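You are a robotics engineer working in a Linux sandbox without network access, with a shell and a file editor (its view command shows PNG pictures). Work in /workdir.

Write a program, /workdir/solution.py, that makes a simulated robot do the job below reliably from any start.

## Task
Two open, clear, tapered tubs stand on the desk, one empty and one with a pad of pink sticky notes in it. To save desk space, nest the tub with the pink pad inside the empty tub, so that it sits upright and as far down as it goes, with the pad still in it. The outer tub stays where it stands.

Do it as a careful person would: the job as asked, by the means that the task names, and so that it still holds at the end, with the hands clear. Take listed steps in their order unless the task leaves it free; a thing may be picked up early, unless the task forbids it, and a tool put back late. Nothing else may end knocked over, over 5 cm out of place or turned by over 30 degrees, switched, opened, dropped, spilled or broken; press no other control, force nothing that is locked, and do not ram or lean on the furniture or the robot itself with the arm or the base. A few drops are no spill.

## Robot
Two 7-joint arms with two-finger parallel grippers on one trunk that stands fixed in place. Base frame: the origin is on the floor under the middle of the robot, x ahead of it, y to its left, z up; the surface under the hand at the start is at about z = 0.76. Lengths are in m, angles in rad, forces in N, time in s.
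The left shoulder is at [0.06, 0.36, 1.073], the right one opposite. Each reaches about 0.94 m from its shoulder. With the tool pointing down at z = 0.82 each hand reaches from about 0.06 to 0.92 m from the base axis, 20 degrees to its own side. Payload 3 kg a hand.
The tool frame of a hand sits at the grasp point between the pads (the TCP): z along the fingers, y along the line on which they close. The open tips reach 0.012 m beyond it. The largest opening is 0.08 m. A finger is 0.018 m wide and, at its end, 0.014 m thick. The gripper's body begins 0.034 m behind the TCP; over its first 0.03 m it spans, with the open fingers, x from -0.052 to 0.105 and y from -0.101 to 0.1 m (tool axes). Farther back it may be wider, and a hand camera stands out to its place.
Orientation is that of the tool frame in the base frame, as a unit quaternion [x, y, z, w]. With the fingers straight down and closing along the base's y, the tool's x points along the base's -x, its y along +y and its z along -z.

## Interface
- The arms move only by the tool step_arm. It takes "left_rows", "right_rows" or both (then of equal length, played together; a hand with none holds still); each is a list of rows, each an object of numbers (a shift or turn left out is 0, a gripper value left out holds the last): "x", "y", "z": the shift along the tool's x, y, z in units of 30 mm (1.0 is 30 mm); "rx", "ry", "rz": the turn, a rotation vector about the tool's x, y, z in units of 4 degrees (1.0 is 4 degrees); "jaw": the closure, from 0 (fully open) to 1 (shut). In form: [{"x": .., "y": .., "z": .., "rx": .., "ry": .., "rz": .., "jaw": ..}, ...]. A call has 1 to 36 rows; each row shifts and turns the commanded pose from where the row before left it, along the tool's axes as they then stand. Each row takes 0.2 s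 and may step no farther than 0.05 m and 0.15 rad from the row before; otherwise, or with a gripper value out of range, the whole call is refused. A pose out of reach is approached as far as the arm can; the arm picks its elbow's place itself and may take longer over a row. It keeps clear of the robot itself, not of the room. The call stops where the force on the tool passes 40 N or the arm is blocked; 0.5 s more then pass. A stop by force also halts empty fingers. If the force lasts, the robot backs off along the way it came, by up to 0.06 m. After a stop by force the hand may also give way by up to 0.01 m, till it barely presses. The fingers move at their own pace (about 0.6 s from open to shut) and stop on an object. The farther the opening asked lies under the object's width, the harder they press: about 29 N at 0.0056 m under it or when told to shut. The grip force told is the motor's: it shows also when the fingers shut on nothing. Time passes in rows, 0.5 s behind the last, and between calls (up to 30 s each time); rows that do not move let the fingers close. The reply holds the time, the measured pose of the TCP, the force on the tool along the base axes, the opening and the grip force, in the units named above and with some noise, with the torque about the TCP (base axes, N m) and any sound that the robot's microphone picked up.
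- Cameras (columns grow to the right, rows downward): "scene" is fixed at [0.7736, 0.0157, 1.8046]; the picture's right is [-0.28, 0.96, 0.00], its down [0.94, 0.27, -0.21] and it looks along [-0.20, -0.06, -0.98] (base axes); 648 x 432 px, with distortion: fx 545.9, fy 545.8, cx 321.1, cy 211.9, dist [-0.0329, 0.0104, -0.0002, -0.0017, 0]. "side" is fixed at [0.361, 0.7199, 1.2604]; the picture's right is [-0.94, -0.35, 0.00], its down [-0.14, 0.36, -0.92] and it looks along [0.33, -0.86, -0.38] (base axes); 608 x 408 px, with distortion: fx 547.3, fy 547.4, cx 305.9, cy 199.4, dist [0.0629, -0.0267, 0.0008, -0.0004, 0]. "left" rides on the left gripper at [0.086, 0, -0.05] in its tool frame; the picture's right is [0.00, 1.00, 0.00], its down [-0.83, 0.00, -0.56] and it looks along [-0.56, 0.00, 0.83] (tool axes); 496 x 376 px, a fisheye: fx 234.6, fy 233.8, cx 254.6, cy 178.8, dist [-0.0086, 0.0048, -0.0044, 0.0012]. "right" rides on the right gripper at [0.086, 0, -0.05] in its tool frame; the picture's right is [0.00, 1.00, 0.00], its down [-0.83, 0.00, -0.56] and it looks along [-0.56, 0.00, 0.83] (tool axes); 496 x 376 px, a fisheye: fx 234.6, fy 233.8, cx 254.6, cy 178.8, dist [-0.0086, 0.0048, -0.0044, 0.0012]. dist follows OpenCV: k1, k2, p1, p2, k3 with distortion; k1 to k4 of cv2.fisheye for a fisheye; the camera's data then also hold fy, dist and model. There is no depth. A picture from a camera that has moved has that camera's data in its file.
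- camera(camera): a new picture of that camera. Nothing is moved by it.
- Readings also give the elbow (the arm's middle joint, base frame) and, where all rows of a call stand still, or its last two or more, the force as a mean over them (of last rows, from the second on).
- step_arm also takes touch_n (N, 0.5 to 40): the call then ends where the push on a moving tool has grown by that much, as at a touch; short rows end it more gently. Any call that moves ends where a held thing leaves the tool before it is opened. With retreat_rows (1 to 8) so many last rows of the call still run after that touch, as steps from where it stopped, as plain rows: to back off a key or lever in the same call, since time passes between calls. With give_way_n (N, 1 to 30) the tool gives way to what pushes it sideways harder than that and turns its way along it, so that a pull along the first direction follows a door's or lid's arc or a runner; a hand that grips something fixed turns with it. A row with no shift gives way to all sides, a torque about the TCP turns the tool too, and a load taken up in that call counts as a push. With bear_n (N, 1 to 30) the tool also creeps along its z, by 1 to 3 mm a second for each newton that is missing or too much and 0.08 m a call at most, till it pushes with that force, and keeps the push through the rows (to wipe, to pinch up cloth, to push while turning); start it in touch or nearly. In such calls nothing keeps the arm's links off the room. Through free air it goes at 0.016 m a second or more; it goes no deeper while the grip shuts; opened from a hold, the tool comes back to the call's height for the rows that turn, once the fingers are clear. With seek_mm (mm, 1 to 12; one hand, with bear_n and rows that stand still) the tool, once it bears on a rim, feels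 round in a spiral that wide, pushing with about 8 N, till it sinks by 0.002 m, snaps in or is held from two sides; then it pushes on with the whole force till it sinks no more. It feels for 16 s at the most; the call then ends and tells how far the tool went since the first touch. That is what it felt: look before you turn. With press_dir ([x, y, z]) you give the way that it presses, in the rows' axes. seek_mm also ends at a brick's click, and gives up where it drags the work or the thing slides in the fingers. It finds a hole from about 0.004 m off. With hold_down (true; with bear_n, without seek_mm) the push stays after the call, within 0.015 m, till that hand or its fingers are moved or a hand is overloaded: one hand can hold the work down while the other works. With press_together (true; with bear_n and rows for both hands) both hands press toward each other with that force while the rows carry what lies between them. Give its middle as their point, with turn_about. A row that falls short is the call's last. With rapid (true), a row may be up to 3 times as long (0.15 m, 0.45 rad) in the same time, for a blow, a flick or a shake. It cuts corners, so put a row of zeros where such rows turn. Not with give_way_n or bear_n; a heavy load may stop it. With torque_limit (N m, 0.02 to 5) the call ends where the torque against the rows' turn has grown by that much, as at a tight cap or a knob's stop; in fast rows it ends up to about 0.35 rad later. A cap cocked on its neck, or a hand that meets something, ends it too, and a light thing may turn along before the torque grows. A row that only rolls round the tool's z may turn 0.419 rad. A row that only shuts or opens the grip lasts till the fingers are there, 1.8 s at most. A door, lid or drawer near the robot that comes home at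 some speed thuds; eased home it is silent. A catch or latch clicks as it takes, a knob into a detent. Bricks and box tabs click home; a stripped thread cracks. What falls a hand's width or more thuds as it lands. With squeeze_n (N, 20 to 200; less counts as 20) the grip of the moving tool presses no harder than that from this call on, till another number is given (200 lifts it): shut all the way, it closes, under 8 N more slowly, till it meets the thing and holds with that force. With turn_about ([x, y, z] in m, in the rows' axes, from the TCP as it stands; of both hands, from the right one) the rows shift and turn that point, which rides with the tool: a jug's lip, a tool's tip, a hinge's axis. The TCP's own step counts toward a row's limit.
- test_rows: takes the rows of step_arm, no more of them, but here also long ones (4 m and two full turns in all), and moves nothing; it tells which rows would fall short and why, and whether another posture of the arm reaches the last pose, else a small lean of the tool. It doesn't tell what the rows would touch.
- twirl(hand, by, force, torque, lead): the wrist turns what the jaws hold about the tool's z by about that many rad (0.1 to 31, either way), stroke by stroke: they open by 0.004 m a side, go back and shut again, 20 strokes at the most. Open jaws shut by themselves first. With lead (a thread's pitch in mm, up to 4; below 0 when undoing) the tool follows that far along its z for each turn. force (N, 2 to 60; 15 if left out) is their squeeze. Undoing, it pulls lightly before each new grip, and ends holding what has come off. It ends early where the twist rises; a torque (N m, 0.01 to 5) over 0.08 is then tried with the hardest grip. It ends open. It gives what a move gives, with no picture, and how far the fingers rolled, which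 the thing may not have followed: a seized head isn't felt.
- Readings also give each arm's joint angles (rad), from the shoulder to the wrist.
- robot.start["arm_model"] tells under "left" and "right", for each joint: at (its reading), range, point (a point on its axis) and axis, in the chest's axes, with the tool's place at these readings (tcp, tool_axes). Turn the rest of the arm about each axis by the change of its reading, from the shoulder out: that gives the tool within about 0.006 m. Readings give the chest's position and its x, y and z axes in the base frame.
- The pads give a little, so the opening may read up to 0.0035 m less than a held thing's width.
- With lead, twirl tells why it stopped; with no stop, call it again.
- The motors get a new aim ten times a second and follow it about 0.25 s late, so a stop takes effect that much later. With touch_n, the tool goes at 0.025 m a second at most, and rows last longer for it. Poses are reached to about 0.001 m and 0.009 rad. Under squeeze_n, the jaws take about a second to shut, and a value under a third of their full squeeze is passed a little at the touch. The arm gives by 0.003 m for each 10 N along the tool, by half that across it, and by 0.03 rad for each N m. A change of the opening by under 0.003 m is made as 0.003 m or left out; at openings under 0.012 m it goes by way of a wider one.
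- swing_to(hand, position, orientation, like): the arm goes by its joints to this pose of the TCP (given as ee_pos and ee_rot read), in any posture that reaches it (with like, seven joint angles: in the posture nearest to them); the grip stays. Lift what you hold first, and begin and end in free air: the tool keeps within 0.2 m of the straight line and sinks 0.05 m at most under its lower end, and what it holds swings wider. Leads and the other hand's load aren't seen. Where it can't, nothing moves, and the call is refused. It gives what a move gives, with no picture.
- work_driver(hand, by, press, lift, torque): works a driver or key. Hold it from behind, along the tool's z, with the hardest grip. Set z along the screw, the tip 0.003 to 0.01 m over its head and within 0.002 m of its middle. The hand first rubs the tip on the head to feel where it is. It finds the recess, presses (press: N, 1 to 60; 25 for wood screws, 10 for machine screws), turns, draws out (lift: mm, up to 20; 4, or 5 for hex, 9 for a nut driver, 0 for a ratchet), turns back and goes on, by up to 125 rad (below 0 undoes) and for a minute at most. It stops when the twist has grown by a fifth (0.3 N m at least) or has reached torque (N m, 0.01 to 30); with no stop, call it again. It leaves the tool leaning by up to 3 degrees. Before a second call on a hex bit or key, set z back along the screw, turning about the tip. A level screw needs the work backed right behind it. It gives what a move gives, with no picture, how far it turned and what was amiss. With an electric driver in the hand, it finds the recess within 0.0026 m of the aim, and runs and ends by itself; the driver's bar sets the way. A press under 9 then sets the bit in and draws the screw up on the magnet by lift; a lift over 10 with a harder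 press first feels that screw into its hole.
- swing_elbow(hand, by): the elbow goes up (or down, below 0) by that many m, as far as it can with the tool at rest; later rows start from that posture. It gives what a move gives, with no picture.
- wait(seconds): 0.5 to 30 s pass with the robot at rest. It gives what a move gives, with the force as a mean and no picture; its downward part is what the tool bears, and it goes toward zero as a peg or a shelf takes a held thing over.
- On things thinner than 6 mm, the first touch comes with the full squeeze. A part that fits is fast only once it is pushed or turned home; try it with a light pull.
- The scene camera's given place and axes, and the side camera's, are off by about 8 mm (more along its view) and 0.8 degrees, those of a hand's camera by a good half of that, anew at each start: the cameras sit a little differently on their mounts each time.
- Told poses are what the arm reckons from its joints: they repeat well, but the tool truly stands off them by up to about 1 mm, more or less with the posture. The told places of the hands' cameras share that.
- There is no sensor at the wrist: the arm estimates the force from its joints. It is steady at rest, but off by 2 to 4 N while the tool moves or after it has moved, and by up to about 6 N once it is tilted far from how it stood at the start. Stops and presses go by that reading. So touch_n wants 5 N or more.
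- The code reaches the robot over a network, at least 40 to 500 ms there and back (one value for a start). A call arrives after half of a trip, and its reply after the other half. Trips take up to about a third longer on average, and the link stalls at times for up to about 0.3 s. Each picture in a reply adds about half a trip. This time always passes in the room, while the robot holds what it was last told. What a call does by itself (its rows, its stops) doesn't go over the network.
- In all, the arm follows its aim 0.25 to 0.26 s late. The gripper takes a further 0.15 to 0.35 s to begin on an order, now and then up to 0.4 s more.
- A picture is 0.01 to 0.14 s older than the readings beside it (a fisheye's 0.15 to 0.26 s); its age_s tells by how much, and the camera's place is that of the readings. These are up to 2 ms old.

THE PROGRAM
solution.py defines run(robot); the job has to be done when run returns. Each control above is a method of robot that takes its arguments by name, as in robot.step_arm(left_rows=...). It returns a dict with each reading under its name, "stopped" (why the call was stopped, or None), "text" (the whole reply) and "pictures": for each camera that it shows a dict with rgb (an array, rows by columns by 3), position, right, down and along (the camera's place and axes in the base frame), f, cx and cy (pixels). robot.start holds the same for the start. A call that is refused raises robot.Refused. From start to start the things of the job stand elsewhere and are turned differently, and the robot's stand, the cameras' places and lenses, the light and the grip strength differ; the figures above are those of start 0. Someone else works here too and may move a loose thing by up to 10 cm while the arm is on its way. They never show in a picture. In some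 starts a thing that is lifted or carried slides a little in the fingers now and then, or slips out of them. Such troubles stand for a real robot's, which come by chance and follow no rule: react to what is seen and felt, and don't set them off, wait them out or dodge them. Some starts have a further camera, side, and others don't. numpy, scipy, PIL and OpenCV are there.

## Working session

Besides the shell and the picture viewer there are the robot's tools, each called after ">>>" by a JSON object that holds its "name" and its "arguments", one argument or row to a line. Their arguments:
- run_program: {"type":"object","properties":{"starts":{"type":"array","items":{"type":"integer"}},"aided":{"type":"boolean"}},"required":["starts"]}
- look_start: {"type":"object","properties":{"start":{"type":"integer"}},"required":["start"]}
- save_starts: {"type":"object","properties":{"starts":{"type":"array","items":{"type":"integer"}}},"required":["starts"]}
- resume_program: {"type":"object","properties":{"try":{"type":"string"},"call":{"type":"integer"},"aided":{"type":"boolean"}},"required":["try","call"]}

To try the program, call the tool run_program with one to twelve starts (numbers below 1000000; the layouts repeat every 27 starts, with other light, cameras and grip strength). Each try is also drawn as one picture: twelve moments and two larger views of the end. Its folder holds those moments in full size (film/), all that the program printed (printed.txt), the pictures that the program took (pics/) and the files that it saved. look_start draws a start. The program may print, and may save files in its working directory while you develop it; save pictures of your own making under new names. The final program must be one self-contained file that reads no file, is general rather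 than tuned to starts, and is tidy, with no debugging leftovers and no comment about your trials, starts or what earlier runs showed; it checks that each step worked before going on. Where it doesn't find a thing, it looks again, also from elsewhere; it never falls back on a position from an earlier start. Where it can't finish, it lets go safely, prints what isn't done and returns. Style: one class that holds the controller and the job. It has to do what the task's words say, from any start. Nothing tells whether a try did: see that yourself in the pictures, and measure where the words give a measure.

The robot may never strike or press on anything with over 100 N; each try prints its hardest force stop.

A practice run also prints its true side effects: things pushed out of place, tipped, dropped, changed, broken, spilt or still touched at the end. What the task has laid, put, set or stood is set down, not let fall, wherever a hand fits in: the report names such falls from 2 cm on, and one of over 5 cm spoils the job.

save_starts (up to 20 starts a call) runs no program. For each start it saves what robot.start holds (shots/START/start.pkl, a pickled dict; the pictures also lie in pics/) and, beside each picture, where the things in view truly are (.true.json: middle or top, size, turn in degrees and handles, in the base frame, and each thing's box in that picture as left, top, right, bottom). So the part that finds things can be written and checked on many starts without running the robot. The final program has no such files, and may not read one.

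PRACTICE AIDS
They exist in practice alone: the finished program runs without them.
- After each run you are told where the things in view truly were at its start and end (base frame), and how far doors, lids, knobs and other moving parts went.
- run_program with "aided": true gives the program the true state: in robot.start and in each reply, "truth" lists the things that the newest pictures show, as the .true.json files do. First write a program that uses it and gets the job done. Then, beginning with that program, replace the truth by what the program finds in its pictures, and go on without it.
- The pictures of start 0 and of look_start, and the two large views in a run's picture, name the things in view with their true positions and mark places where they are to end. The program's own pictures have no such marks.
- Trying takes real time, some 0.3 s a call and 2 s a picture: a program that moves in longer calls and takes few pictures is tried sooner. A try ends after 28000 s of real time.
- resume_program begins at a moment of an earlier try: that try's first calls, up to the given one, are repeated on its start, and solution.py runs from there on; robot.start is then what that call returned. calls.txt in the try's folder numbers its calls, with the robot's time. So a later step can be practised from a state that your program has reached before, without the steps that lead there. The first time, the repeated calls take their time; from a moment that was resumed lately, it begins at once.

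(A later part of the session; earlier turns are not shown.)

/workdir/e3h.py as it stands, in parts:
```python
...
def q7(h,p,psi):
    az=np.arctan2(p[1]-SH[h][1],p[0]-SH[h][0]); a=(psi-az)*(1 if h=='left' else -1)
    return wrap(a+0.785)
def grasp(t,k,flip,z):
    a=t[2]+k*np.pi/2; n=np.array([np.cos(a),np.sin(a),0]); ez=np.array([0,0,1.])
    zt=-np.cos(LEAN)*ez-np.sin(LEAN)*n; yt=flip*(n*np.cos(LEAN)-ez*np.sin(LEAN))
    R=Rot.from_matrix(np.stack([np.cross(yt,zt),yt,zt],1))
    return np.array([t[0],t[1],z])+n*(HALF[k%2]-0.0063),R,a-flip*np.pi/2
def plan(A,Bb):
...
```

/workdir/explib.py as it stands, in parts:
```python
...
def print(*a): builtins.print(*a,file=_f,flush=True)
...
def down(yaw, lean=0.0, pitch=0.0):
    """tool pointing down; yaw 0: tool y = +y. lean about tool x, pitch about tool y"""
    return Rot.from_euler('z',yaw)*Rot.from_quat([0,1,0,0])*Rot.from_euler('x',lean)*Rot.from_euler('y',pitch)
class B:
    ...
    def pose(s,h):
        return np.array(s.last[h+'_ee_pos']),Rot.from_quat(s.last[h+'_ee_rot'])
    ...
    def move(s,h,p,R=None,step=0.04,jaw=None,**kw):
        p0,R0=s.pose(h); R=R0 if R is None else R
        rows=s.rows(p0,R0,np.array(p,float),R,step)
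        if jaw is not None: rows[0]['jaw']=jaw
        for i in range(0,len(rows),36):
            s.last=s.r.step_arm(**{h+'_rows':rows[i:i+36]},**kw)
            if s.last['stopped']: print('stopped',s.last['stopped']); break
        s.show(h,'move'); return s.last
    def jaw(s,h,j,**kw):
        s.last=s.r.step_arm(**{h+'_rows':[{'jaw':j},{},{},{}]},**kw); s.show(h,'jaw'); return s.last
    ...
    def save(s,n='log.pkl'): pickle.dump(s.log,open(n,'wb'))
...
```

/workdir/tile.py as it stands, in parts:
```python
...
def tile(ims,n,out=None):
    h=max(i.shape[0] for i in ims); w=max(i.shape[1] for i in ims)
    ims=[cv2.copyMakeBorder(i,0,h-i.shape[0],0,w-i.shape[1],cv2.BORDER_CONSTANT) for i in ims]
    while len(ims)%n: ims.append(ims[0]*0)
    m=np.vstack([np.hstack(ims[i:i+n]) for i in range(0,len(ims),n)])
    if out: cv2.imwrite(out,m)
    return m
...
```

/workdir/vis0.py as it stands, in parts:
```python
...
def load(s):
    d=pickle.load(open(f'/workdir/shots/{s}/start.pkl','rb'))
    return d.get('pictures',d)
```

View /workdir/v/t.png

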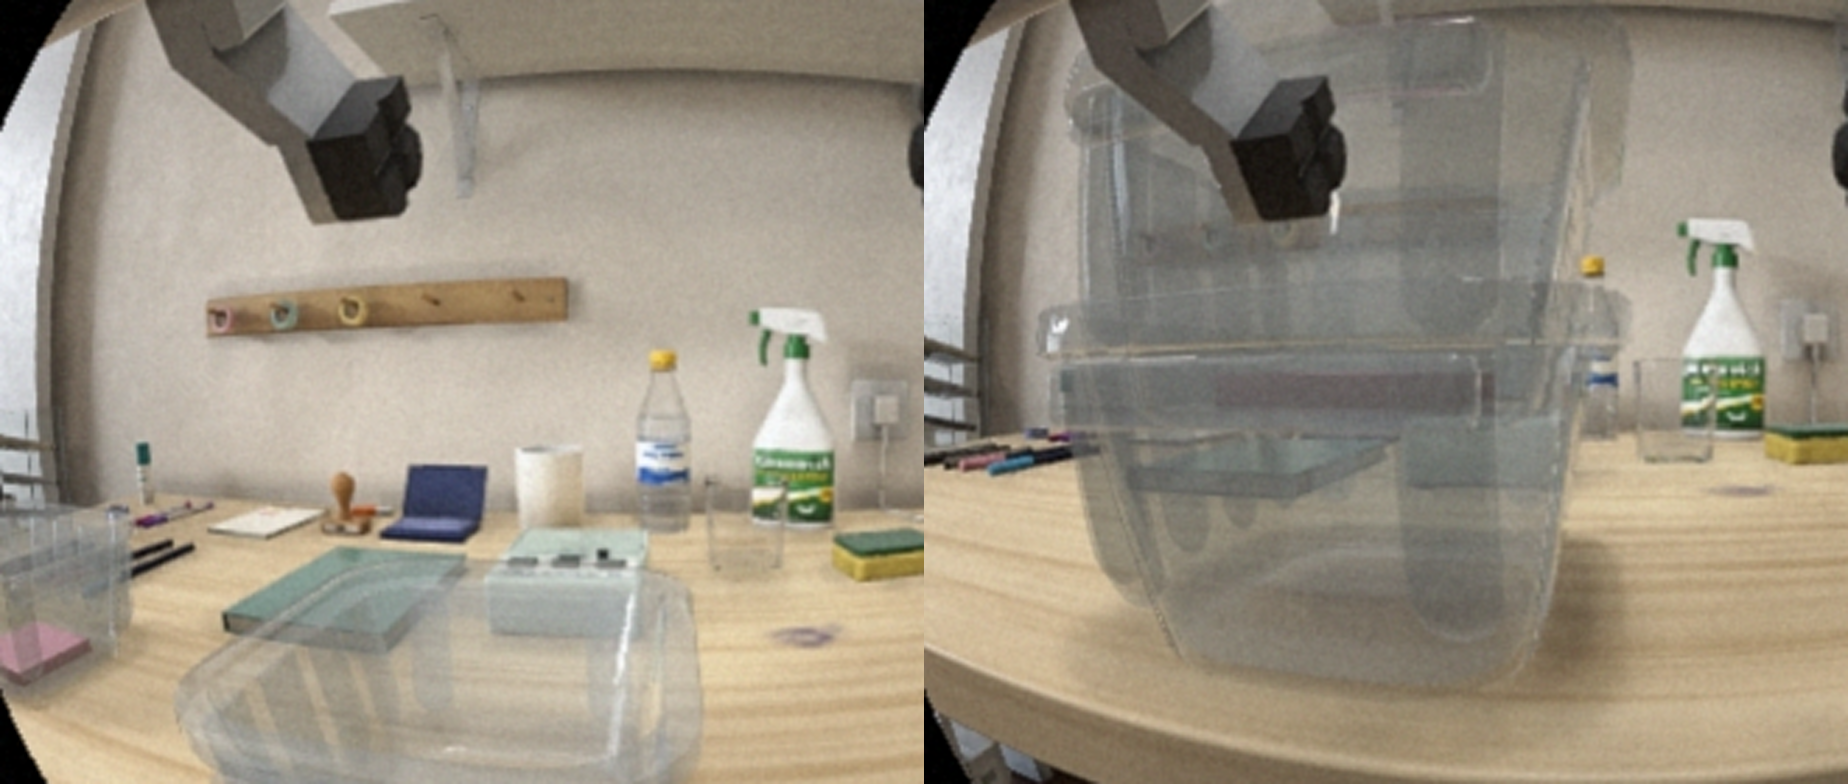

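```bash
cd /workdir; cat > e6.py <<'E'
def run(robot):
    b=B(robot); b.show=lambda *a:None; h='right'
    def upd(tag='',r=None):
        r=r or b.last; tb=sorted([t for t in r['truth'] if t['name']=='storage box'],key=lambda t:(t['centre'][2],t['centre'][1]))
        pad=[t['centre'] for t in r['truth'] if t['name']=='sticky notes']
        l=b.last
        print('T',tag,*[(*t['centre'],t['yaw'],t['tilt']) for t in tb],pad,'|',l[h+'_ee_pos'],l[h+'_ft_force'][2],l[h+'_grip_width'],l[h+'_grasp_force'])
        return [np.array([t['centre'][0],t['centre'][1],np.radians(t['yaw'])]) for t in tb]
    def pic(c,tag): return upd(tag,b.pic(c,tag))
    O,A=upd('start')
    b.move('left',[A[0],A[1],1.03],down(0)); O,A=pic('left','viewA')
    b.move('right',[O[0],O[1],1.03],down(0)); O,A=pic('right','viewO')
    pl=plan(A,O); print('plan',pl[1:5]); _,h,k,flip,k2,*_=pl; o='left' if h=='right' else 'right'; sg=1 if o=='left' else -1
    b.move(o,[0.42,sg*0.5,1.1],down(0))
    def via(p,R,psi):
        j=q7(h,p,psi); p0,R0=b.pose(h); psi0=np.arctan2(*(-R0.apply([1,0,0]))[[1,0]]); j0=q7(h,p0,psi0)
        if abs(j-j0)>2.0: b.move(h,p0,Rot.from_euler('z',(j-j0)/2*(1 if h=='left' else -1))*R0)
        b.move(h,p,R)
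    p2,R2,psi2=grasp(O,k2,flip,GZ); via(p2+[0,0,0.12],R2,psi2); O,A=pic(h,'preO')
    b.move(h,p2+[0,0,0.06],R2); O,A=pic(h,'preO2'); b.move(h,p2+[0,0,0.12],R2)
    p,R,psi=grasp(A,k,flip,GZ); via(p+[0,0,0.12],R,psi); O,A=pic(h,'pre'); b.pic('scene','clear')
    p,R,psi=grasp(A,k,flip,GZ)
    b.move(h,p+[0,0,0.06],R); O,A=pic(h,'pre2')
    p,R,psi=grasp(A,k,flip,GZ)
    b.move(h,p+[0,0,0.04],R,jaw=0.4); b.move(h,p,R,step=0.015); pic(h,'open')
    b.jaw(h,1.0); pic(h,'shut')
    b.move(h,p+[0,0,0.015],R,step=0.01); pic(h,'lift1')
    b.move(h,p+[0,0,0.125],R,step=0.025); O,_=pic(h,'lift2')
    p2,R2,psi2=grasp(O,k2,flip,GZ)
    b.move(h,(p+p2)/2+[0,0,0.125],R*Rot.from_rotvec((R.inv()*R2).as_rotvec()/2),step=0.025); pic(h,'mid')
    b.move(h,p2+[0,0,0.125],R2,step=0.025); O,I=pic(h,'over'); b.pic('scene','over')
    if np.linalg.norm(O[:2]-I[:2])>0.02 or b.last[h+'_grip_width']<0.008: b.save(); return
    p2=p2+np.r_[O[:2]-I[:2],0]
    b.move(h,p2+[0,0,0.085],R2,step=0.015); pic(h,'half')
    b.move(h,p2+[0,0,0.068],R2,step=0.002,touch_n=5); pic(h,'down')
    b.jaw(h,0.6); upd('released')
    p,R=b.pose(h); b.move(h,p+[0,0,0.11],R,step=0.02); b.jaw(h,0); pic(h,'after')
    b.move(h,[0.42,-sg*0.5,1.1],down(0))
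    b.move('right',[O[0],O[1],1.09],down(0)); pic('right','after2'); b.pic('scene','after')
    b.save()
E
cat explib.py e3h.py e6.py > solution.py
```

```text
(no output)
```

>>> {"name": "run_program", "arguments": {
  "starts": [1,2,8,12,13,14,17,21,22,24,28,33],
  "aided": true
}}

```text
start 1: the program ran to its end; ended at 66 s after 42 calls; force stops 0; side effects: none; picture: runs/009_start1/film.png
truly, at the start (base frame, m): storage box middle [0.75, 0.15, 0.811], turned -90.0 degrees; storage box middle [0.694, -0.167, 0.811], turned 17.0 degrees
truly, at the end (base frame, m): storage box middle [0.694, -0.167, 0.881], turned -163.0 degrees; storage box middle [0.694, -0.167, 0.811], turned 17.0 degrees; sticky notes middle [0.694, -0.167, 0.839], turned -163.0 degrees; black label key middle [0.946, -0.197, 0.813], slid to -0.0 (shut 0.0, open 0.003); brush label key middle [0.946, -0.23, 0.813], slid to -0.0 (shut 0.0, open 0.003); felt label key middle [0.946, -0.263, 0.813], slid to -0.0 (shut 0.0, open 0.003); label printer power switch middle [0.964, -0.256, 0.815], slid to 0.0 (shut 0.0, open 0.014); label printer middle [0.995, -0.23, 0.785], turned -90.0 degrees; label printer lid middle [1.026, -0.23, 0.808], turned to -0.0 degrees (shut 0.0, open 105.0); journal cover middle [0.98, -0.035, 0.776], turned to -0.0 degrees (shut 0.0, open 184.0); label tape cassette middle [1.023, -0.23, 0.797], turned -90.0 degrees
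truly, parts that move: journal cover turns from 0 (shut) to 184 (open) degrees: -0 at the start, -0 to -0 on the way, -0 at the end; black label key slides from 0 (shut) to 3 (open) mm: -0 at the start, -0 to -0 on the way, -0 at the end; brush label key slides from 0 (shut) to 3 (open) mm: -0 at the start, -0 to -0 on the way, -0 at the end; felt label key slides from 0 (shut) to 3 (open) mm: -0 at the start, -0 to -0 on the way, -0 at the end; label printer power switch slides from 0 (shut) to 14 (open) mm: 0 at the start, 0 to 0 on the way, 0 at the end; label printer lid turns from 0 (shut) to 105 (open) degrees: -0 at the start, -0 to -0 on the way, -0 at the end

start 2: the program ran to its end; ended at 67 s after 41 calls; force stops 0; side effects: none; picture: runs/009_start2/film.png
truly, at the start (base frame, m): storage box middle [0.75, 0.15, 0.811], turned -90.0 degrees; storage box middle [0.711, -0.156, 0.811], turned 94.0 degrees
truly, at the end (base frame, m): storage box middle [0.712, -0.156, 0.881], turned -86.0 degrees; storage box middle [0.712, -0.156, 0.811], turned 94.0 degrees; sticky notes middle [0.712, -0.156, 0.839], turned -86.0 degrees; black label key middle [0.946, -0.197, 0.813], slid to -0.0 (shut 0.0, open 0.003); brush label key middle [0.946, -0.23, 0.813], slid to -0.0 (shut 0.0, open 0.003); felt label key middle [0.946, -0.263, 0.813], slid to -0.0 (shut 0.0, open 0.003); label printer power switch middle [0.964, -0.256, 0.815], slid to 0.0 (shut 0.0, open 0.014); label printer middle [0.995, -0.23, 0.785], turned -90.0 degrees; label printer lid middle [1.026, -0.23, 0.808], turned to -0.0 degrees (shut 0.0, open 105.0); journal cover middle [0.98, -0.035, 0.776], turned to -0.0 degrees (shut 0.0, open 184.0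); label tape cassette middle [1.023, -0.23, 0.797], turned -90.0 degrees; bullet journal middle [0.98, -0.035, 0.767], turned -90.0 degrees
truly, parts that move: journal cover turns from 0 (shut) to 184 (open) degrees: -0 at the start, -0 to -0 on the way, -0 at the end; black label key slides from 0 (shut) to 3 (open) mm: -0 at the start, -0 to -0 on the way, -0 at the end; brush label key slides from 0 (shut) to 3 (open) mm: -0 at the start, -0 to -0 on the way, -0 at the end; felt label key slides from 0 (shut) to 3 (open) mm: -0 at the start, -0 to -0 on the way, -0 at the end; label printer power switch slides from 0 (shut) to 14 (open) mm: 0 at the start, 0 to 0 on the way, 0 at the end; label printer lid turns from 0 (shut) to 105 (open) degrees: -0 at the start, -0 to -0 on the way, -0 at the end

start 8: the program ran to its end; ended at 57 s after 42 calls; force stops 0; side effects: none; picture: runs/009_start8/film.png
truly, at the start (base frame, m): storage box middle [0.75, 0.1, 0.811], turned -90.0 degrees; storage box middle [0.716, -0.295, 0.811], turned 141.0 degrees
truly, at the end (base frame, m): storage box middle [0.714, -0.295, 0.881], turned -39.0 degrees; storage box middle [0.714, -0.295, 0.811], turned 141.0 degrees; sticky notes middle [0.715, -0.295, 0.839], turned -39.0 degrees; brush label key middle [0.946, -0.28, 0.813], slid to -0.0 (shut 0.0, open 0.003); felt label key middle [0.946, -0.313, 0.813], slid to -0.0 (shut 0.0, open 0.003); black label key middle [0.946, -0.247, 0.813], slid to -0.0 (shut 0.0, open 0.003); label printer power switch middle [0.964, -0.306, 0.815], slid to 0.0 (shut 0.0, open 0.014); label printer middle [0.995, -0.28, 0.785], turned -90.0 degrees; label printer lid middle [1.026, -0.28, 0.808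], turned to -0.0 degrees (shut 0.0, open 105.0)
truly, parts that move: journal cover turns from 0 (shut) to 184 (open) degrees: -0 at the start, -0 to -0 on the way, -0 at the end; brush label key slides from 0 (shut) to 3 (open) mm: -0 at the start, -0 to -0 on the way, -0 at the end; felt label key slides from 0 (shut) to 3 (open) mm: -0 at the start, -0 to -0 on the way, -0 at the end; black label key slides from 0 (shut) to 3 (open) mm: -0 at the start, -0 to -0 on the way, -0 at the end; label printer power switch slides from 0 (shut) to 14 (open) mm: 0 at the start, 0 to 0 on the way, 0 at the end; label printer lid turns from 0 (shut) to 105 (open) degrees: -0 at the start, -0 to -0 on the way, -0 at the end

start 12: the program ran to its end; ended at 46 s after 41 calls; force stops 0; side effects: none; picture: runs/009_start12/film.png
truly, at the start (base frame, m): storage box middle [0.7, 0.15, 0.811], turned -90.0 degrees; storage box middle [0.641, -0.193, 0.811], turned -47.0 degrees; sticky notes middle [0.7, 0.15, 0.769], turned -90.0 degrees; felt label key middle [0.896, -0.263, 0.813], slid to -0.0 (shut 0.0, open 0.003)
truly, at the end (base frame, m): storage box middle [0.641, -0.193, 0.881], turned -47.0 degrees; storage box middle [0.641, -0.193, 0.811], turned -47.0 degrees; sticky notes middle [0.645, -0.198, 0.839], turned -47.0 degrees; black label key middle [0.896, -0.197, 0.813], slid to -0.0 (shut 0.0, open 0.003); brush label key middle [0.896, -0.23, 0.813], slid to -0.0 (shut 0.0, open 0.003); felt label key middle [0.896, -0.263, 0.813], slid to -0.0 (shut 0.0, open 0.003); label printer power switch middle [0.914, -0.256, 0.815], slid to 0.0 (shut 0.0, open 0.014); label printer middle [0.945, -0.23, 0.785], turned -90.0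 degrees; label printer lid middle [0.976, -0.23, 0.808], turned to -0.0 degrees (shut 0.0, open 105.0); label tape cassette middle [0.973, -0.23, 0.797], turned -90.0 degrees
truly, parts that move: felt label key slides from 0 (shut) to 3 (open) mm: -0 at the start, -0 to -0 on the way, -0 at the end; journal cover turns from 0 (shut) to 184 (open) degrees: -0 at the start, -0 to -0 on the way, -0 at the end; black label key slides from 0 (shut) to 3 (open) mm: -0 at the start, -0 to -0 on the way, -0 at the end; brush label key slides from 0 (shut) to 3 (open) mm: -0 at the start, -0 to -0 on the way, -0 at the end; label printer power switch slides from 0 (shut) to 14 (open) mm: 0 at the start, 0 to 0 on the way, 0 at the end; label printer lid turns from 0 (shut) to 105 (open) degrees: -0 at the start, -0 to -0 on the way, -0 at the end

start 13: the program ran to its end; ended at 37 s after 29 calls; force stops 0; side effects: none; picture: runs/009_start13/film.png
truly, at the start (base frame, m): storage box middle [0.7, 0.15, 0.811], turned -90.0 degrees; storage box middle [0.66, -0.188, 0.811], turned -131.0 degrees; sticky notes middle [0.7, 0.15, 0.769], turned -90.0 degrees
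truly, at the end (base frame, m): storage box middle [0.633, 0.149, 0.811], turned -85.0 degrees; storage box middle [0.672, -0.12, 0.811], turned -132.0 degrees; sticky notes middle [0.65, 0.151, 0.769], turned -85.0 degrees; black label key middle [0.896, -0.197, 0.813], slid to -0.0 (shut 0.0, open 0.003); brush label key middle [0.896, -0.23, 0.813], slid to -0.0 (shut 0.0, open 0.003); journal cover middle [0.93, -0.035, 0.776], turned to -0.0 degrees (shut 0.0, open 184.0); felt label key middle [0.896, -0.263, 0.813], slid to -0.0 (shut 0.0, open 0.003); bullet journal middle [0.93, -0.035, 0.767], turned -90.0 degrees; label printer power switch middle [0.914, -0.256, 0.815], slid to 0.0 (shut 0.0, open 0.014); label printer middle [0.945, -0.23, 0.785], turned -90.0 degrees; label printer lid middle [0.976, -0.23, 0.808], turned to -0.0 degrees (shut 0.0, open 105.0); brush pen cap middle [0.854, 0.226, 0.766], turned 93.0 degrees; label tape cassette middle [0.973, -0.23, 0.797], turned -90.0 degrees
truly, parts that move: journal cover turns from 0 (shut) to 184 (open) degrees: -0 at the start, -0 to -0 on the way, -0 at the end; black label key slides from 0 (shut) to 3 (open) mm: -0 at the start, -0 to -0 on the way, -0 at the end; brush label key slides from 0 (shut) to 3 (open) mm: -0 at the start, -0 to -0 on the way, -0 at the end; felt label key slides from 0 (shut) to 3 (open) mm: -0 at the start, -0 to -0 on the way, -0 at the end; label printer power switch slides from 0 (shut) to 14 (open) mm: 0 at the start, 0 to 0 on the way, 0 at the end; label printer lid turns from 0 (shut) to 105 (open) degrees: -0 at the start, -0 to -0 on the way, -0 at the end

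start 14: the program ran to its end; ended at 49 s after 42 calls; force stops 0; side effects: none; picture: runs/009_start14/film.png
truly, at the start (base frame, m): storage box middle [0.7, 0.1, 0.811], turned -90.0 degrees; storage box middle [0.672, -0.353, 0.811], turned 118.0 degrees; sticky notes middle [0.7, 0.1, 0.769], turned -90.0 degrees
truly, at the end (base frame, m): storage box middle [0.672, -0.353, 0.881], turned -62.0 degrees; storage box middle [0.672, -0.353, 0.811], turned 118.0 degrees; sticky notes middle [0.672, -0.353, 0.839], turned -62.0 degrees; felt label key middle [0.896, -0.313, 0.813], slid to -0.0 (shut 0.0, open 0.003); brush label key middle [0.896, -0.28, 0.813], slid to -0.0 (shut 0.0, open 0.003); label printer power switch middle [0.915, -0.306, 0.815], slid to 0.0 (shut 0.0, open 0.014); black label key middle [0.896, -0.247, 0.813], slid to -0.0 (shut 0.0, open 0.003); label printer middle [0.945, -0.28, 0.785], turned -90.0 degrees; label printer lid middle [0.976, -0.28, 0.808], turned to -0.0 degrees (shut 0.0, open 105.0); label tape cassette middle [0.973, -0.28, 0.797], turned -90.0 degrees
truly, parts that move: journal cover turns from 0 (shut) to 184 (open) degrees: -0 at the start, -0 to -0 on the way, -0 at the end; felt label key slides from 0 (shut) to 3 (open) mm: -0 at the start, -0 to -0 on the way, -0 at the end; brush label key slides from 0 (shut) to 3 (open) mm: -0 at the start, -0 to -0 on the way, -0 at the end; label printer power switch slides from 0 (shut) to 14 (open) mm: 0 at the start, 0 to 0 on the way, 0 at the end; black label key slides from 0 (shut) to 3 (open) mm: -0 at the start, -0 to -0 on the way, -0 at the end; label printer lid turns from 0 (shut) to 105 (open) degrees: -0 at the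 start, -0 to -0 on the way, -0 at the end

start 17: the program ran to its end; ended at 43 s after 41 calls; force stops 0; side effects: none; picture: runs/009_start17/film.png
truly, at the start (base frame, m): storage box middle [0.7, 0.15, 0.811], turned -90.0 degrees; storage box middle [0.652, -0.305, 0.811], turned 41.0 degrees; sticky notes middle [0.7, 0.15, 0.769], turned -90.0 degrees
truly, at the end (base frame, m): storage box middle [0.652, -0.304, 0.881], turned -139.0 degrees; storage box middle [0.652, -0.304, 0.811], turned 41.0 degrees; sticky notes middle [0.65, -0.302, 0.839], turned -139.0 degrees; felt label key middle [0.896, -0.263, 0.813], slid to -0.0 (shut 0.0, open 0.003); brush label key middle [0.896, -0.23, 0.813], slid to -0.0 (shut 0.0, open 0.003); label printer power switch middle [0.915, -0.256, 0.815], slid to 0.0 (shut 0.0, open 0.014); black label key middle [0.896, -0.197, 0.813], slid to -0.0 (shut 0.0, open 0.003); label printer middle [0.945, -0.23, 0.785], turned -90.0 degrees; label printer lid middle [0.976, -0.23, 0.808], turned to -0.0 degrees (shut 0.0, open 105.0)
truly, parts that move: journal cover turns from 0 (shut) to 184 (open) degrees: -0 at the start, -0 to -0 on the way, -0 at the end; felt label key slides from 0 (shut) to 3 (open) mm: -0 at the start, -0 to -0 on the way, -0 at the end; brush label key slides from 0 (shut) to 3 (open) mm: -0 at the start, -0 to -0 on the way, -0 at the end; label printer power switch slides from 0 (shut) to 14 (open) mm: 0 at the start, 0 to 0 on the way, 0 at the end; black label key slides from 0 (shut) to 3 (open) mm: -0 at the start, -0 to -0 on the way, -0 at the end; label printer lid turns from 0 (shut) to 105 (open) degrees: -0 at the start, -0 to -0 on the way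, -0 at the end

start 21: the program ran to its end; ended at 75 s after 42 calls; force stops 0; side effects: none; picture: runs/009_start21/film.png
truly, at the start (base frame, m): storage box middle [0.75, 0.2, 0.811], turned -90.0 degrees; storage box middle [0.689, -0.097, 0.811], turned 4.0 degrees; sticky notes middle [0.75, 0.2, 0.769], turned -90.0 degrees
truly, at the end (base frame, m): storage box middle [0.689, -0.098, 0.881], turned -176.0 degrees; storage box middle [0.689, -0.098, 0.811], turned 4.0 degrees; sticky notes middle [0.689, -0.098, 0.839], turned -176.0 degrees; black label key middle [0.946, -0.147, 0.813], slid to -0.0 (shut 0.0, open 0.003); brush label key middle [0.946, -0.18, 0.813], slid to -0.0 (shut 0.0, open 0.003); felt label key middle [0.946, -0.213, 0.813], slid to -0.0 (shut 0.0, open 0.003); label printer power switch middle [0.964, -0.206, 0.815], slid to 0.0 (shut 0.0, open 0.014); label printer middle [0.995, -0.18, 0.785], turned -90.0 degrees; journal cover middle [0.98, 0.015, 0.776], turned to -0.0 degrees (shut 0.0, open 184.0); label printer lid middle [1.026, -0.18, 0.808], turned to -0.0 degrees (shut 0.0, open 105.0); bullet journal middle [0.98, 0.015, 0.767], turned -90.0 degrees
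truly, parts that move: journal cover turns from 0 (shut) to 184 (open) degrees: -0 at the start, -0 to -0 on the way, -0 at the end; black label key slides from 0 (shut) to 3 (open) mm: -0 at the start, -0 to -0 on the way, -0 at the end; brush label key slides from 0 (shut) to 3 (open) mm: -0 at the start, -0 to -0 on the way, -0 at the end; felt label key slides from 0 (shut) to 3 (open) mm: -0 at the start, -0 to -0 on the way, -0 at the end; label printer power switch slides from 0 (shut) to 14 (open) mm: 0 at the start, 0 to 0 on the way, 0 at the end; label printer lid turns from 0 (shut) to 105 (open) degrees: -0 at the start, -0 to -0 on the way, -0 at the end

start 22: the program ran to its end; ended at 63 s after 41 calls; force stops 0; side effects: none; picture: runs/009_start22/film.png
truly, at the start (base frame, m): storage box middle [0.75, 0.15, 0.811], turned -90.0 degrees; storage box middle [0.699, -0.364, 0.811], turned -103.0 degrees; sticky notes middle [0.75, 0.15, 0.769], turned -90.0 degrees
truly, at the end (base frame, m): storage box middle [0.698, -0.363, 0.881], turned -103.0 degrees; storage box middle [0.698, -0.363, 0.811], turned -103.0 degrees; sticky notes middle [0.698, -0.363, 0.839], turned -103.0 degrees; felt label key middle [0.946, -0.263, 0.813], slid to -0.0 (shut 0.0, open 0.003); brush label key middle [0.946, -0.23, 0.813], slid to -0.0 (shut 0.0, open 0.003); label printer power switch middle [0.964, -0.256, 0.815], slid to 0.0 (shut 0.0, open 0.014); black label key middle [0.946, -0.197, 0.813], slid to -0.0 (shut 0.0, open 0.003); label printer middle [0.995, -0.23, 0.785], turned -90.0 degrees
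truly, parts that move: journal cover turns from 0 (shut) to 184 (open) degrees: -0 at the start, -0 to -0 on the way, -0 at the end; felt label key slides from 0 (shut) to 3 (open) mm: -0 at the start, -0 to -0 on the way, -0 at the end; brush label key slides from 0 (shut) to 3 (open) mm: -0 at the start, -0 to -0 on the way, -0 at the end; label printer power switch slides from 0 (shut) to 14 (open) mm: 0 at the start, 0 to 0 on the way, 0 at the end; black label key slides from 0 (shut) to 3 (open) mm: -0 at the start, -0 to -0 on the way, -0 at the end; label printer lid turns from 0 (shut) to 105 (open) degrees: -0 at the start, -0 to -0 on the way, -0 at the end

start 24: the program ran to its end; ended at 41 s after 30 calls; force stops 0; side effects: none; picture: runs/009_start24/film.png
truly, at the start (base frame, m): storage box middle [0.75, 0.2, 0.811], turned -90.0 degrees; storage box middle [0.706, -0.092, 0.811], turned -165.0 degrees; sticky notes middle [0.75, 0.2, 0.769], turned -90.0 degrees
truly, at the end (base frame, m): storage box middle [0.731, 0.2, 0.811], turned -90.0 degrees; storage box middle [0.706, -0.092, 0.811], turned -165.0 degrees; sticky notes middle [0.741, 0.2, 0.769], turned -90.0 degrees; black label key middle [0.946, -0.147, 0.813], slid to -0.0 (shut 0.0, open 0.003); brush label key middle [0.946, -0.18, 0.813], slid to -0.0 (shut 0.0, open 0.003); journal cover middle [0.98, 0.015, 0.776], turned to -0.0 degrees (shut 0.0, open 184.0); bullet journal middle [0.98, 0.015, 0.767], turned -90.0 degrees; felt label key middle [0.946, -0.213, 0.813], slid to -0.0 (shut 0.0, open 0.003); label printer power switch middle [0.964, -0.206, 0.815], slid to 0.0 (shut 0.0, open 0.014); label printer middle [0.995, -0.18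, 0.785], turned -90.0 degrees; label printer lid middle [1.026, -0.18, 0.808], turned to -0.0 degrees (shut 0.0, open 105.0); label tape cassette middle [1.023, -0.18, 0.797], turned -90.0 degrees; brush pen cap middle [0.904, 0.276, 0.766], turned 93.0 degrees
truly, parts that move: journal cover turns from 0 (shut) to 184 (open) degrees: -0 at the start, -0 to -0 on the way, -0 at the end; black label key slides from 0 (shut) to 3 (open) mm: -0 at the start, -0 to -0 on the way, -0 at the end; brush label key slides from 0 (shut) to 3 (open) mm: -0 at the start, -0 to -0 on the way, -0 at the end; felt label key slides from 0 (shut) to 3 (open) mm: -0 at the start, -0 to -0 on the way, -0 at the end; label printer power switch slides from 0 (shut) to 14 (open) mm: 0 at the start, 0 to 0 on the way, 0 at the end; label printer lid turns from 0 (shut) to 105 (open) degrees: -0 at the start, -0 to -0 on the way, -0 at the end

start 28: the program ran to its end; ended at 35 s after 30 calls; force stops 0; side effects: none; picture: runs/009_start28/film.png
truly, at the start (base frame, m): storage box middle [0.75, 0.15, 0.811], turned -90.0 degrees; storage box middle [0.694, -0.167, 0.811], turned 17.0 degrees
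truly, at the end (base frame, m): storage box middle [0.76, 0.149, 0.811], turned -90.0 degrees; storage box middle [0.694, -0.167, 0.811], turned 17.0 degrees; sticky notes middle [0.763, 0.149, 0.769], turned -90.0 degrees; black label key middle [0.946, -0.197, 0.813], slid to -0.0 (shut 0.0, open 0.003); brush label key middle [0.946, -0.23, 0.813], slid to -0.0 (shut 0.0, open 0.003); felt label key middle [0.946, -0.263, 0.813], slid to -0.0 (shut 0.0, open 0.003); journal cover middle [0.98, -0.035, 0.776], turned to -0.0 degrees (shut 0.0, open 184.0); label printer power switch middle [0.964, -0.256, 0.815], slid to 0.0 (shut 0.0, open 0.014); bullet journal middle [0.98, -0.035, 0.767], turned -90.0 degrees; label printer middle [0.995, -0.23, 0.785], turned -90.0 degrees; label printer lid middle [1.026, -0.23, 0.808], turned to -0.0 degrees (shut 0.0, open 105.0); brush pen cap middle [0.904, 0.226, 0.766], turned 93.0 degrees
truly, parts that move: journal cover turns from 0 (shut) to 184 (open) degrees: -0 at the start, -0 to -0 on the way, -0 at the end; black label key slides from 0 (shut) to 3 (open) mm: -0 at the start, -0 to -0 on the way, -0 at the end; brush label key slides from 0 (shut) to 3 (open) mm: -0 at the start, -0 to -0 on the way, -0 at the end; felt label key slides from 0 (shut) to 3 (open) mm: -0 at the start, -0 to -0 on the way, -0 at the end; label printer power switch slides from 0 (shut) to 14 (open) mm: 0 at the start, 0 to 0 on the way, 0 at the end; label printer lid turns from 0 (shut) to 105 (open) degrees: -0 at the start, -0 to -0 on the way, -0 at the end

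start 33: the program ran to its end; ended at 59 s after 42 calls; force stops 0; side effects: none; picture: runs/009_start33/film.png
truly, at the start (base frame, m): storage box middle [0.7, 0.2, 0.811], turned -90.0 degrees; storage box middle [0.626, -0.106, 0.811], turned -6.0 degrees; sticky notes middle [0.7, 0.2, 0.769], turned -90.0 degrees
truly, at the end (base frame, m): storage box middle [0.626, -0.108, 0.881], turned 174.0 degrees; storage box middle [0.626, -0.108, 0.811], turned -6.0 degrees; sticky notes middle [0.626, -0.113, 0.839], turned 174.0 degrees; black label key middle [0.896, -0.147, 0.813], slid to -0.0 (shut 0.0, open 0.003); brush label key middle [0.896, -0.18, 0.813], slid to -0.0 (shut 0.0, open 0.003); felt label key middle [0.896, -0.213, 0.813], slid to -0.0 (shut 0.0, open 0.003); label printer power switch middle [0.914, -0.206, 0.815], slid to 0.0 (shut 0.0, open 0.014); label printer middle [0.945, -0.18, 0.785], turned -90.0 degrees
truly, parts that move: journal cover turns from 0 (shut) to 184 (open) degrees: -0 at the start, -0 to -0 on the way, -0 at the end; black label key slides from 0 (shut) to 3 (open) mm: -0 at the start, -0 to -0 on the way, -0 at the end; brush label key slides from 0 (shut) to 3 (open) mm: -0 at the start, -0 to -0 on the way, -0 at the end; felt label key slides from 0 (shut) to 3 (open) mm: -0 at the start, -0 to -0 on the way, -0 at the end; label printer power switch slides from 0 (shut) to 14 (open) mm: 0 at the start, 0 to 0 on the way, 0 at the end; label printer lid turns from 0 (shut) to 105 (open) degrees: -0 at the start, -0 to -0 on the way, -0 at the end
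```

```bash
cd /workdir; for s in 13 24 28; do echo == $s; tr -d ' ' < runs/009_start$s/log.txt | grep -v -e viewA -e preO2| cut -c1-170; done
```

```text
== 13
Tstart(0.66,-0.188,0.811,-131.0,0)(0.7,0.15,0.811,-90.0,0)[[0.7,0.15,0.769]]|[0.4539,-0.251,1.1327]0.00.07990.0
TviewO(0.66,-0.188,0.811,-131.0,0)(0.7,0.15,0.811,-90.0,0)[[0.7,0.15,0.769]]|[0.6606,-0.1873,1.0303]-0.80.07990.1
plan('left',3,-1,3)
TpreO(0.66,-0.188,0.811,-131.0,0)(0.7,0.15,0.811,-90.0,0)[[0.7,0.15,0.769]]|[0.6009,-0.1364,0.9786]2.30.07990.0
Tpre(0.672,-0.12,0.811,-132.0,0)(0.7,0.15,0.811,-90.0,0)[[0.7,0.15,0.769]]|[0.6212,0.1494,0.9771]2.00.07990.1
Tpre2(0.672,-0.12,0.811,-132.0,0)(0.7,0.15,0.811,-90.0,0)[[0.7,0.15,0.769]]|[0.6213,0.1505,0.9186]2.90.07990.0
Topen(0.672,-0.12,0.811,-132.0,0)(0.7,0.15,0.811,-90.0,0)[[0.7,0.15,0.769]]|[0.6204,0.1491,0.8578]2.60.04810.0
Tshut(0.672,-0.12,0.811,-132.0,0)(0.7,0.15,0.811,-90.0,0)[[0.7,0.15,0.769]]|[0.6206,0.1495,0.8578]2.50.014244.1
Tlift1(0.672,-0.12,0.811,-132.0,0)(0.7,0.151,0.826,-90.0,0)[[0.701,0.151,0.784]]|[0.6207,0.15,0.8727]-2.40.014243.8
stoppedstoppedinrow5(lefthand):theheldthingleftthetool;thecommandedposeisnowthemeasuredone
Tlift2(0.672,-0.12,0.811,-132.0,0)(0.633,0.149,0.811,-85.0,0)[[0.65,0.151,0.769]]|[0.6211,0.1504,0.9638]0.80.032.7
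Tmid(0.672,-0.12,0.811,-132.0,0)(0.633,0.149,0.811,-85.0,0)[[0.65,0.151,0.769]]|[0.6165,0.0408,0.9836]0.70.032.4
Tover(0.672,-0.12,0.811,-132.0,0)(0.633,0.149,0.811,-85.0,0)[[0.65,0.151,0.769]]|[0.614,-0.0668,0.9841]0.90.032.6
== 24
Tstart(0.706,-0.092,0.811,-165.0,0)(0.75,0.2,0.811,-90.0,0)[[0.75,0.2,0.769]]|[0.6179,-0.2122,1.1654]0.00.08010.0
TviewO(0.706,-0.092,0.811,-165.0,0)(0.75,0.2,0.811,-90.0,0)[[0.75,0.2,0.769]]|[0.7061,-0.092,1.0303]0.70.08010.1
plan('left',3,-1,3)
TpreO(0.706,-0.092,0.811,-165.0,0)(0.75,0.2,0.811,-90.0,0)[[0.75,0.2,0.769]]|[0.6871,-0.0153,0.9775]-0.10.08010.0
Tpre(0.706,-0.092,0.811,-165.0,0)(0.75,0.2,0.811,-90.0,0)[[0.75,0.2,0.769]]|[0.6709,0.1999,0.9773]0.10.08010.1
Tpre2(0.706,-0.092,0.811,-165.0,0)(0.75,0.2,0.811,-90.0,0)[[0.75,0.2,0.769]]|[0.6697,0.2,0.918]1.20.08010.1
Topen(0.706,-0.092,0.811,-165.0,0)(0.75,0.2,0.811,-90.0,0)[[0.75,0.2,0.769]]|[0.6705,0.2001,0.8576]1.40.0480.0
Tshut(0.706,-0.092,0.811,-165.0,0)(0.75,0.2,0.811,-90.0,0)[[0.75,0.2,0.769]]|[0.6707,0.2003,0.8579]1.70.014324.9
Tlift1(0.706,-0.092,0.811,-165.0,0)(0.75,0.2,0.825,-90.0,0)[[0.749,0.2,0.783]]|[0.6709,0.1999,0.8727]-3.50.014324.5
stoppedstoppedinrow4(lefthand):theheldthingleftthetool;thecommandedposeisnowthemeasuredone
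Tlift2(0.706,-0.092,0.811,-165.0,0)(0.731,0.2,0.811,-90.0,0)[[0.741,0.2,0.769]]|[0.6705,0.1992,0.9423]0.60.019.2
Tmid(0.706,-0.092,0.811,-165.0,0)(0.731,0.2,0.811,-90.0,0)[[0.741,0.2,0.769]]|[0.6781,0.0923,0.9829]-0.60.019.2
Tover(0.706,-0.092,0.811,-165.0,0)(0.731,0.2,0.811,-90.0,0)[[0.741,0.2,0.769]]|[0.6854,-0.0156,0.9841]0.80.018.8
== 28
Tstart(0.694,-0.167,0.811,17.0,0)(0.75,0.15,0.811,-90.0,0)[]|[0.4798,-0.2632,1.1066]0.00.07990.1
TviewO(0.694,-0.167,0.811,17.0,0)(0.75,0.15,0.811,-90.0,0)[[0.75,0.15,0.769]]|[0.6945,-0.1666,1.0303]0.30.07990.0
plan('left',3,-1,5)
TpreO(0.694,-0.167,0.811,17.0,0)(0.75,0.15,0.811,-90.0,0)[[0.75,0.15,0.769]]|[0.6705,-0.0913,0.9788]0.00.07990.0
Tpre(0.694,-0.167,0.811,17.0,0)(0.75,0.15,0.811,-90.0,0)[[0.75,0.15,0.769]]|[0.6709,0.1497,0.9792]-1.30.07990.0
Tpre2(0.694,-0.167,0.811,17.0,0)(0.75,0.15,0.811,-90.0,0)[[0.75,0.15,0.769]]|[0.67,0.1504,0.9178]-1.70.07990.1
Topen(0.694,-0.167,0.811,17.0,0)(0.75,0.15,0.811,-90.0,0)[[0.75,0.15,0.769]]|[0.6717,0.1504,0.8582]1.00.0480.1
Tshut(0.694,-0.167,0.811,17.0,0)(0.751,0.15,0.811,-90.0,0)[[0.75,0.15,0.769]]|[0.6715,0.1505,0.8579]0.60.014342.0
stoppedstoppedinrow2(lefthand):theheldthingleftthetool;thecommandedposeisnowthemeasuredone
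Tlift1(0.694,-0.167,0.811,17.0,0)(0.76,0.149,0.811,-90.0,0)[[0.763,0.149,0.769]]|[0.6709,0.1499,0.8737]-0.70.029.4
Tlift2(0.694,-0.167,0.811,17.0,0)(0.76,0.149,0.811,-90.0,0)[[0.763,0.149,0.769]]|[0.6714,0.1502,0.9836]0.20.029.3
Tmid(0.694,-0.167,0.811,17.0,0)(0.76,0.149,0.811,-90.0,0)[[0.763,0.149,0.769]]|[0.6706,0.0291,0.9821]-2.10.029.3
Tover(0.694,-0.167,0.811,17.0,0)(0.76,0.149,0.811,-90.0,0)[[0.763,0.149,0.769]]|[0.6706,-0.0906,0.9841]-0.50.029.6
```

```bash
cd /workdir; for s in 12 17 33 8; do echo == $s; tr -d ' ' < runs/009_start$s/log.txt | grep -E '^T(shut|lift|mid|over|half|down|released)'| sed -E 's/^T([a-z0-9]+)\([^)]*\)/\1 /' | cut -c1-170; done; python3 - <<'E'
import pickle; from tile import tile
import cv2
ims=[]
for r in (12,33):
    L={(p['cam'] if p['cam'] in('side','scene') else 'h',p['tag']):p for p in pickle.load(open(f'runs/009_start{r}/log.pkl','rb'))}
    ims+=[L['h',k]['rgb'][:,:,::-1] for k in ('pre','shut','over','after')]
tile(ims,4,'v/t.png')
E
```

```text
== 12
shut (0.7,0.15,0.811,-90.0,0)[[0.7,0.15,0.769]]|[0.6999,0.2389,0.8584]1.00.014943.6
lift1 (0.7,0.152,0.815,-90.0,3)[[0.7,0.149,0.773]]|[0.7013,0.2401,0.8743]-0.40.01780.5
lift2 (0.698,0.151,0.923,-90.0,2)[[0.698,0.147,0.881]]|[0.6988,0.2387,0.9803]-3.60.014243.1
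mid (0.673,-0.027,0.927,-69.0,2)[[0.674,-0.031,0.885]]|[0.6409,0.0559,0.9838]-2.00.014243.1
over (0.642,-0.194,0.925,-47.0,2)[[0.645,-0.197,0.883]]|[0.5819,-0.1283,0.9825]-0.60.014243.4
half (0.64,-0.191,0.887,-47.0,2)[[0.643,-0.195,0.845]]|[0.5791,-0.1268,0.9442]-1.40.014243.1
down (0.641,-0.192,0.881,-47.0,0)[[0.644,-0.197,0.839]]|[0.5784,-0.1264,0.9348]-1.20.013843.1
released (0.641,-0.193,0.881,-47.0,0)[[0.645,-0.198,0.839]]|[0.5789,-0.1268,0.9351]0.00.03180.1
== 17
shut (0.7,0.15,0.811,-90.0,0)[[0.7,0.15,0.769]]|[0.6208,0.15,0.8584]0.30.014336.9
lift1 (0.7,0.151,0.825,-90.0,0)[[0.699,0.151,0.783]]|[0.6211,0.15,0.8727]-2.20.014336.8
lift2 (0.7,0.15,0.932,-90.0,0)[[0.7,0.15,0.89]]|[0.6201,0.1491,0.9832]-1.90.014336.7
mid (0.683,-0.08,0.924,-115.0,0)[[0.681,-0.079,0.882]]|[0.6102,-0.0466,0.9831]-1.30.013337.4
over (0.652,-0.307,0.925,-139.0,0)[[0.65,-0.306,0.883]]|[0.5994,-0.2459,0.9833]0.10.013336.6
half (0.652,-0.304,0.883,-139.0,1)[[0.651,-0.302,0.841]]|[0.6001,-0.2438,0.942]-1.90.013337.5
down (0.652,-0.304,0.881,-139.0,1)[[0.651,-0.302,0.839]]|[0.5996,-0.2435,0.9399]-0.40.013336.6
released (0.652,-0.304,0.881,-139.0,1)[[0.65,-0.302,0.839]]|[0.5998,-0.2434,0.9401]1.90.0320.0
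== 33
shut (0.7,0.2,0.811,-90.0,0)[[0.7,0.2,0.769]]|[0.6211,0.2003,0.8579]0.10.014229.4
lift1 (0.696,0.199,0.816,-90.0,5)[[0.699,0.199,0.774]]|[0.6213,0.2,0.8738]-4.50.015127.5
lift2 (0.695,0.2,0.925,-90.0,6)[[0.698,0.2,0.883]]|[0.6209,0.2006,0.9828]-4.40.014929.3
mid (0.678,0.03,0.925,-138.0,5)[[0.68,0.029,0.883]]|[0.6277,0.086,0.9829]-4.80.014929.0
over (0.625,-0.105,0.928,174.0,2)[[0.624,-0.11,0.885]]|[0.634,-0.0269,0.9827]-3.50.014628.6
half (0.625,-0.108,0.886,173.0,1)[[0.625,-0.112,0.844]]|[0.6352,-0.0286,0.943]-2.30.013929.1
down (0.626,-0.108,0.881,174.0,1)[[0.626,-0.113,0.839]]|[0.6353,-0.0289,0.9375]-2.90.013928.6
released (0.626,-0.108,0.881,174.0,1)[[0.626,-0.113,0.839]]|[0.6353,-0.029,0.9376]-0.50.03190.0
== 8
shut (0.75,0.1,0.811,-90.0,0)[[0.75,0.1,0.769]]|[0.6709,0.0995,0.8585]2.10.014522.6
lift1 (0.749,0.101,0.825,-90.0,0)[[0.749,0.101,0.783]]|[0.6701,0.1003,0.8732]-1.30.014522.5
lift2 (0.75,0.1,0.936,-90.0,0)[[0.75,0.099,0.894]]|[0.6704,0.0999,0.9823]-0.50.014521.5
mid (0.741,-0.093,0.935,-65.0,0)[[0.741,-0.094,0.893]]|[0.669,-0.1278,0.9826]-1.80.014521.4
over (0.719,-0.295,0.935,-39.0,0)[[0.719,-0.296,0.893]]|[0.6675,-0.3573,0.9828]-0.30.014521.3
half (0.714,-0.293,0.895,-39.0,0)[[0.715,-0.294,0.853]]|[0.6638,-0.3561,0.9428]-1.80.014521.7
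down (0.714,-0.295,0.881,-39.0,0)[[0.715,-0.295,0.839]]|[0.6623,-0.3569,0.928]-0.10.014222.1
released (0.714,-0.295,0.881,-39.0,0)[[0.715,-0.295,0.839]]|[0.6624,-0.3568,0.9281]1.30.03230.0
```

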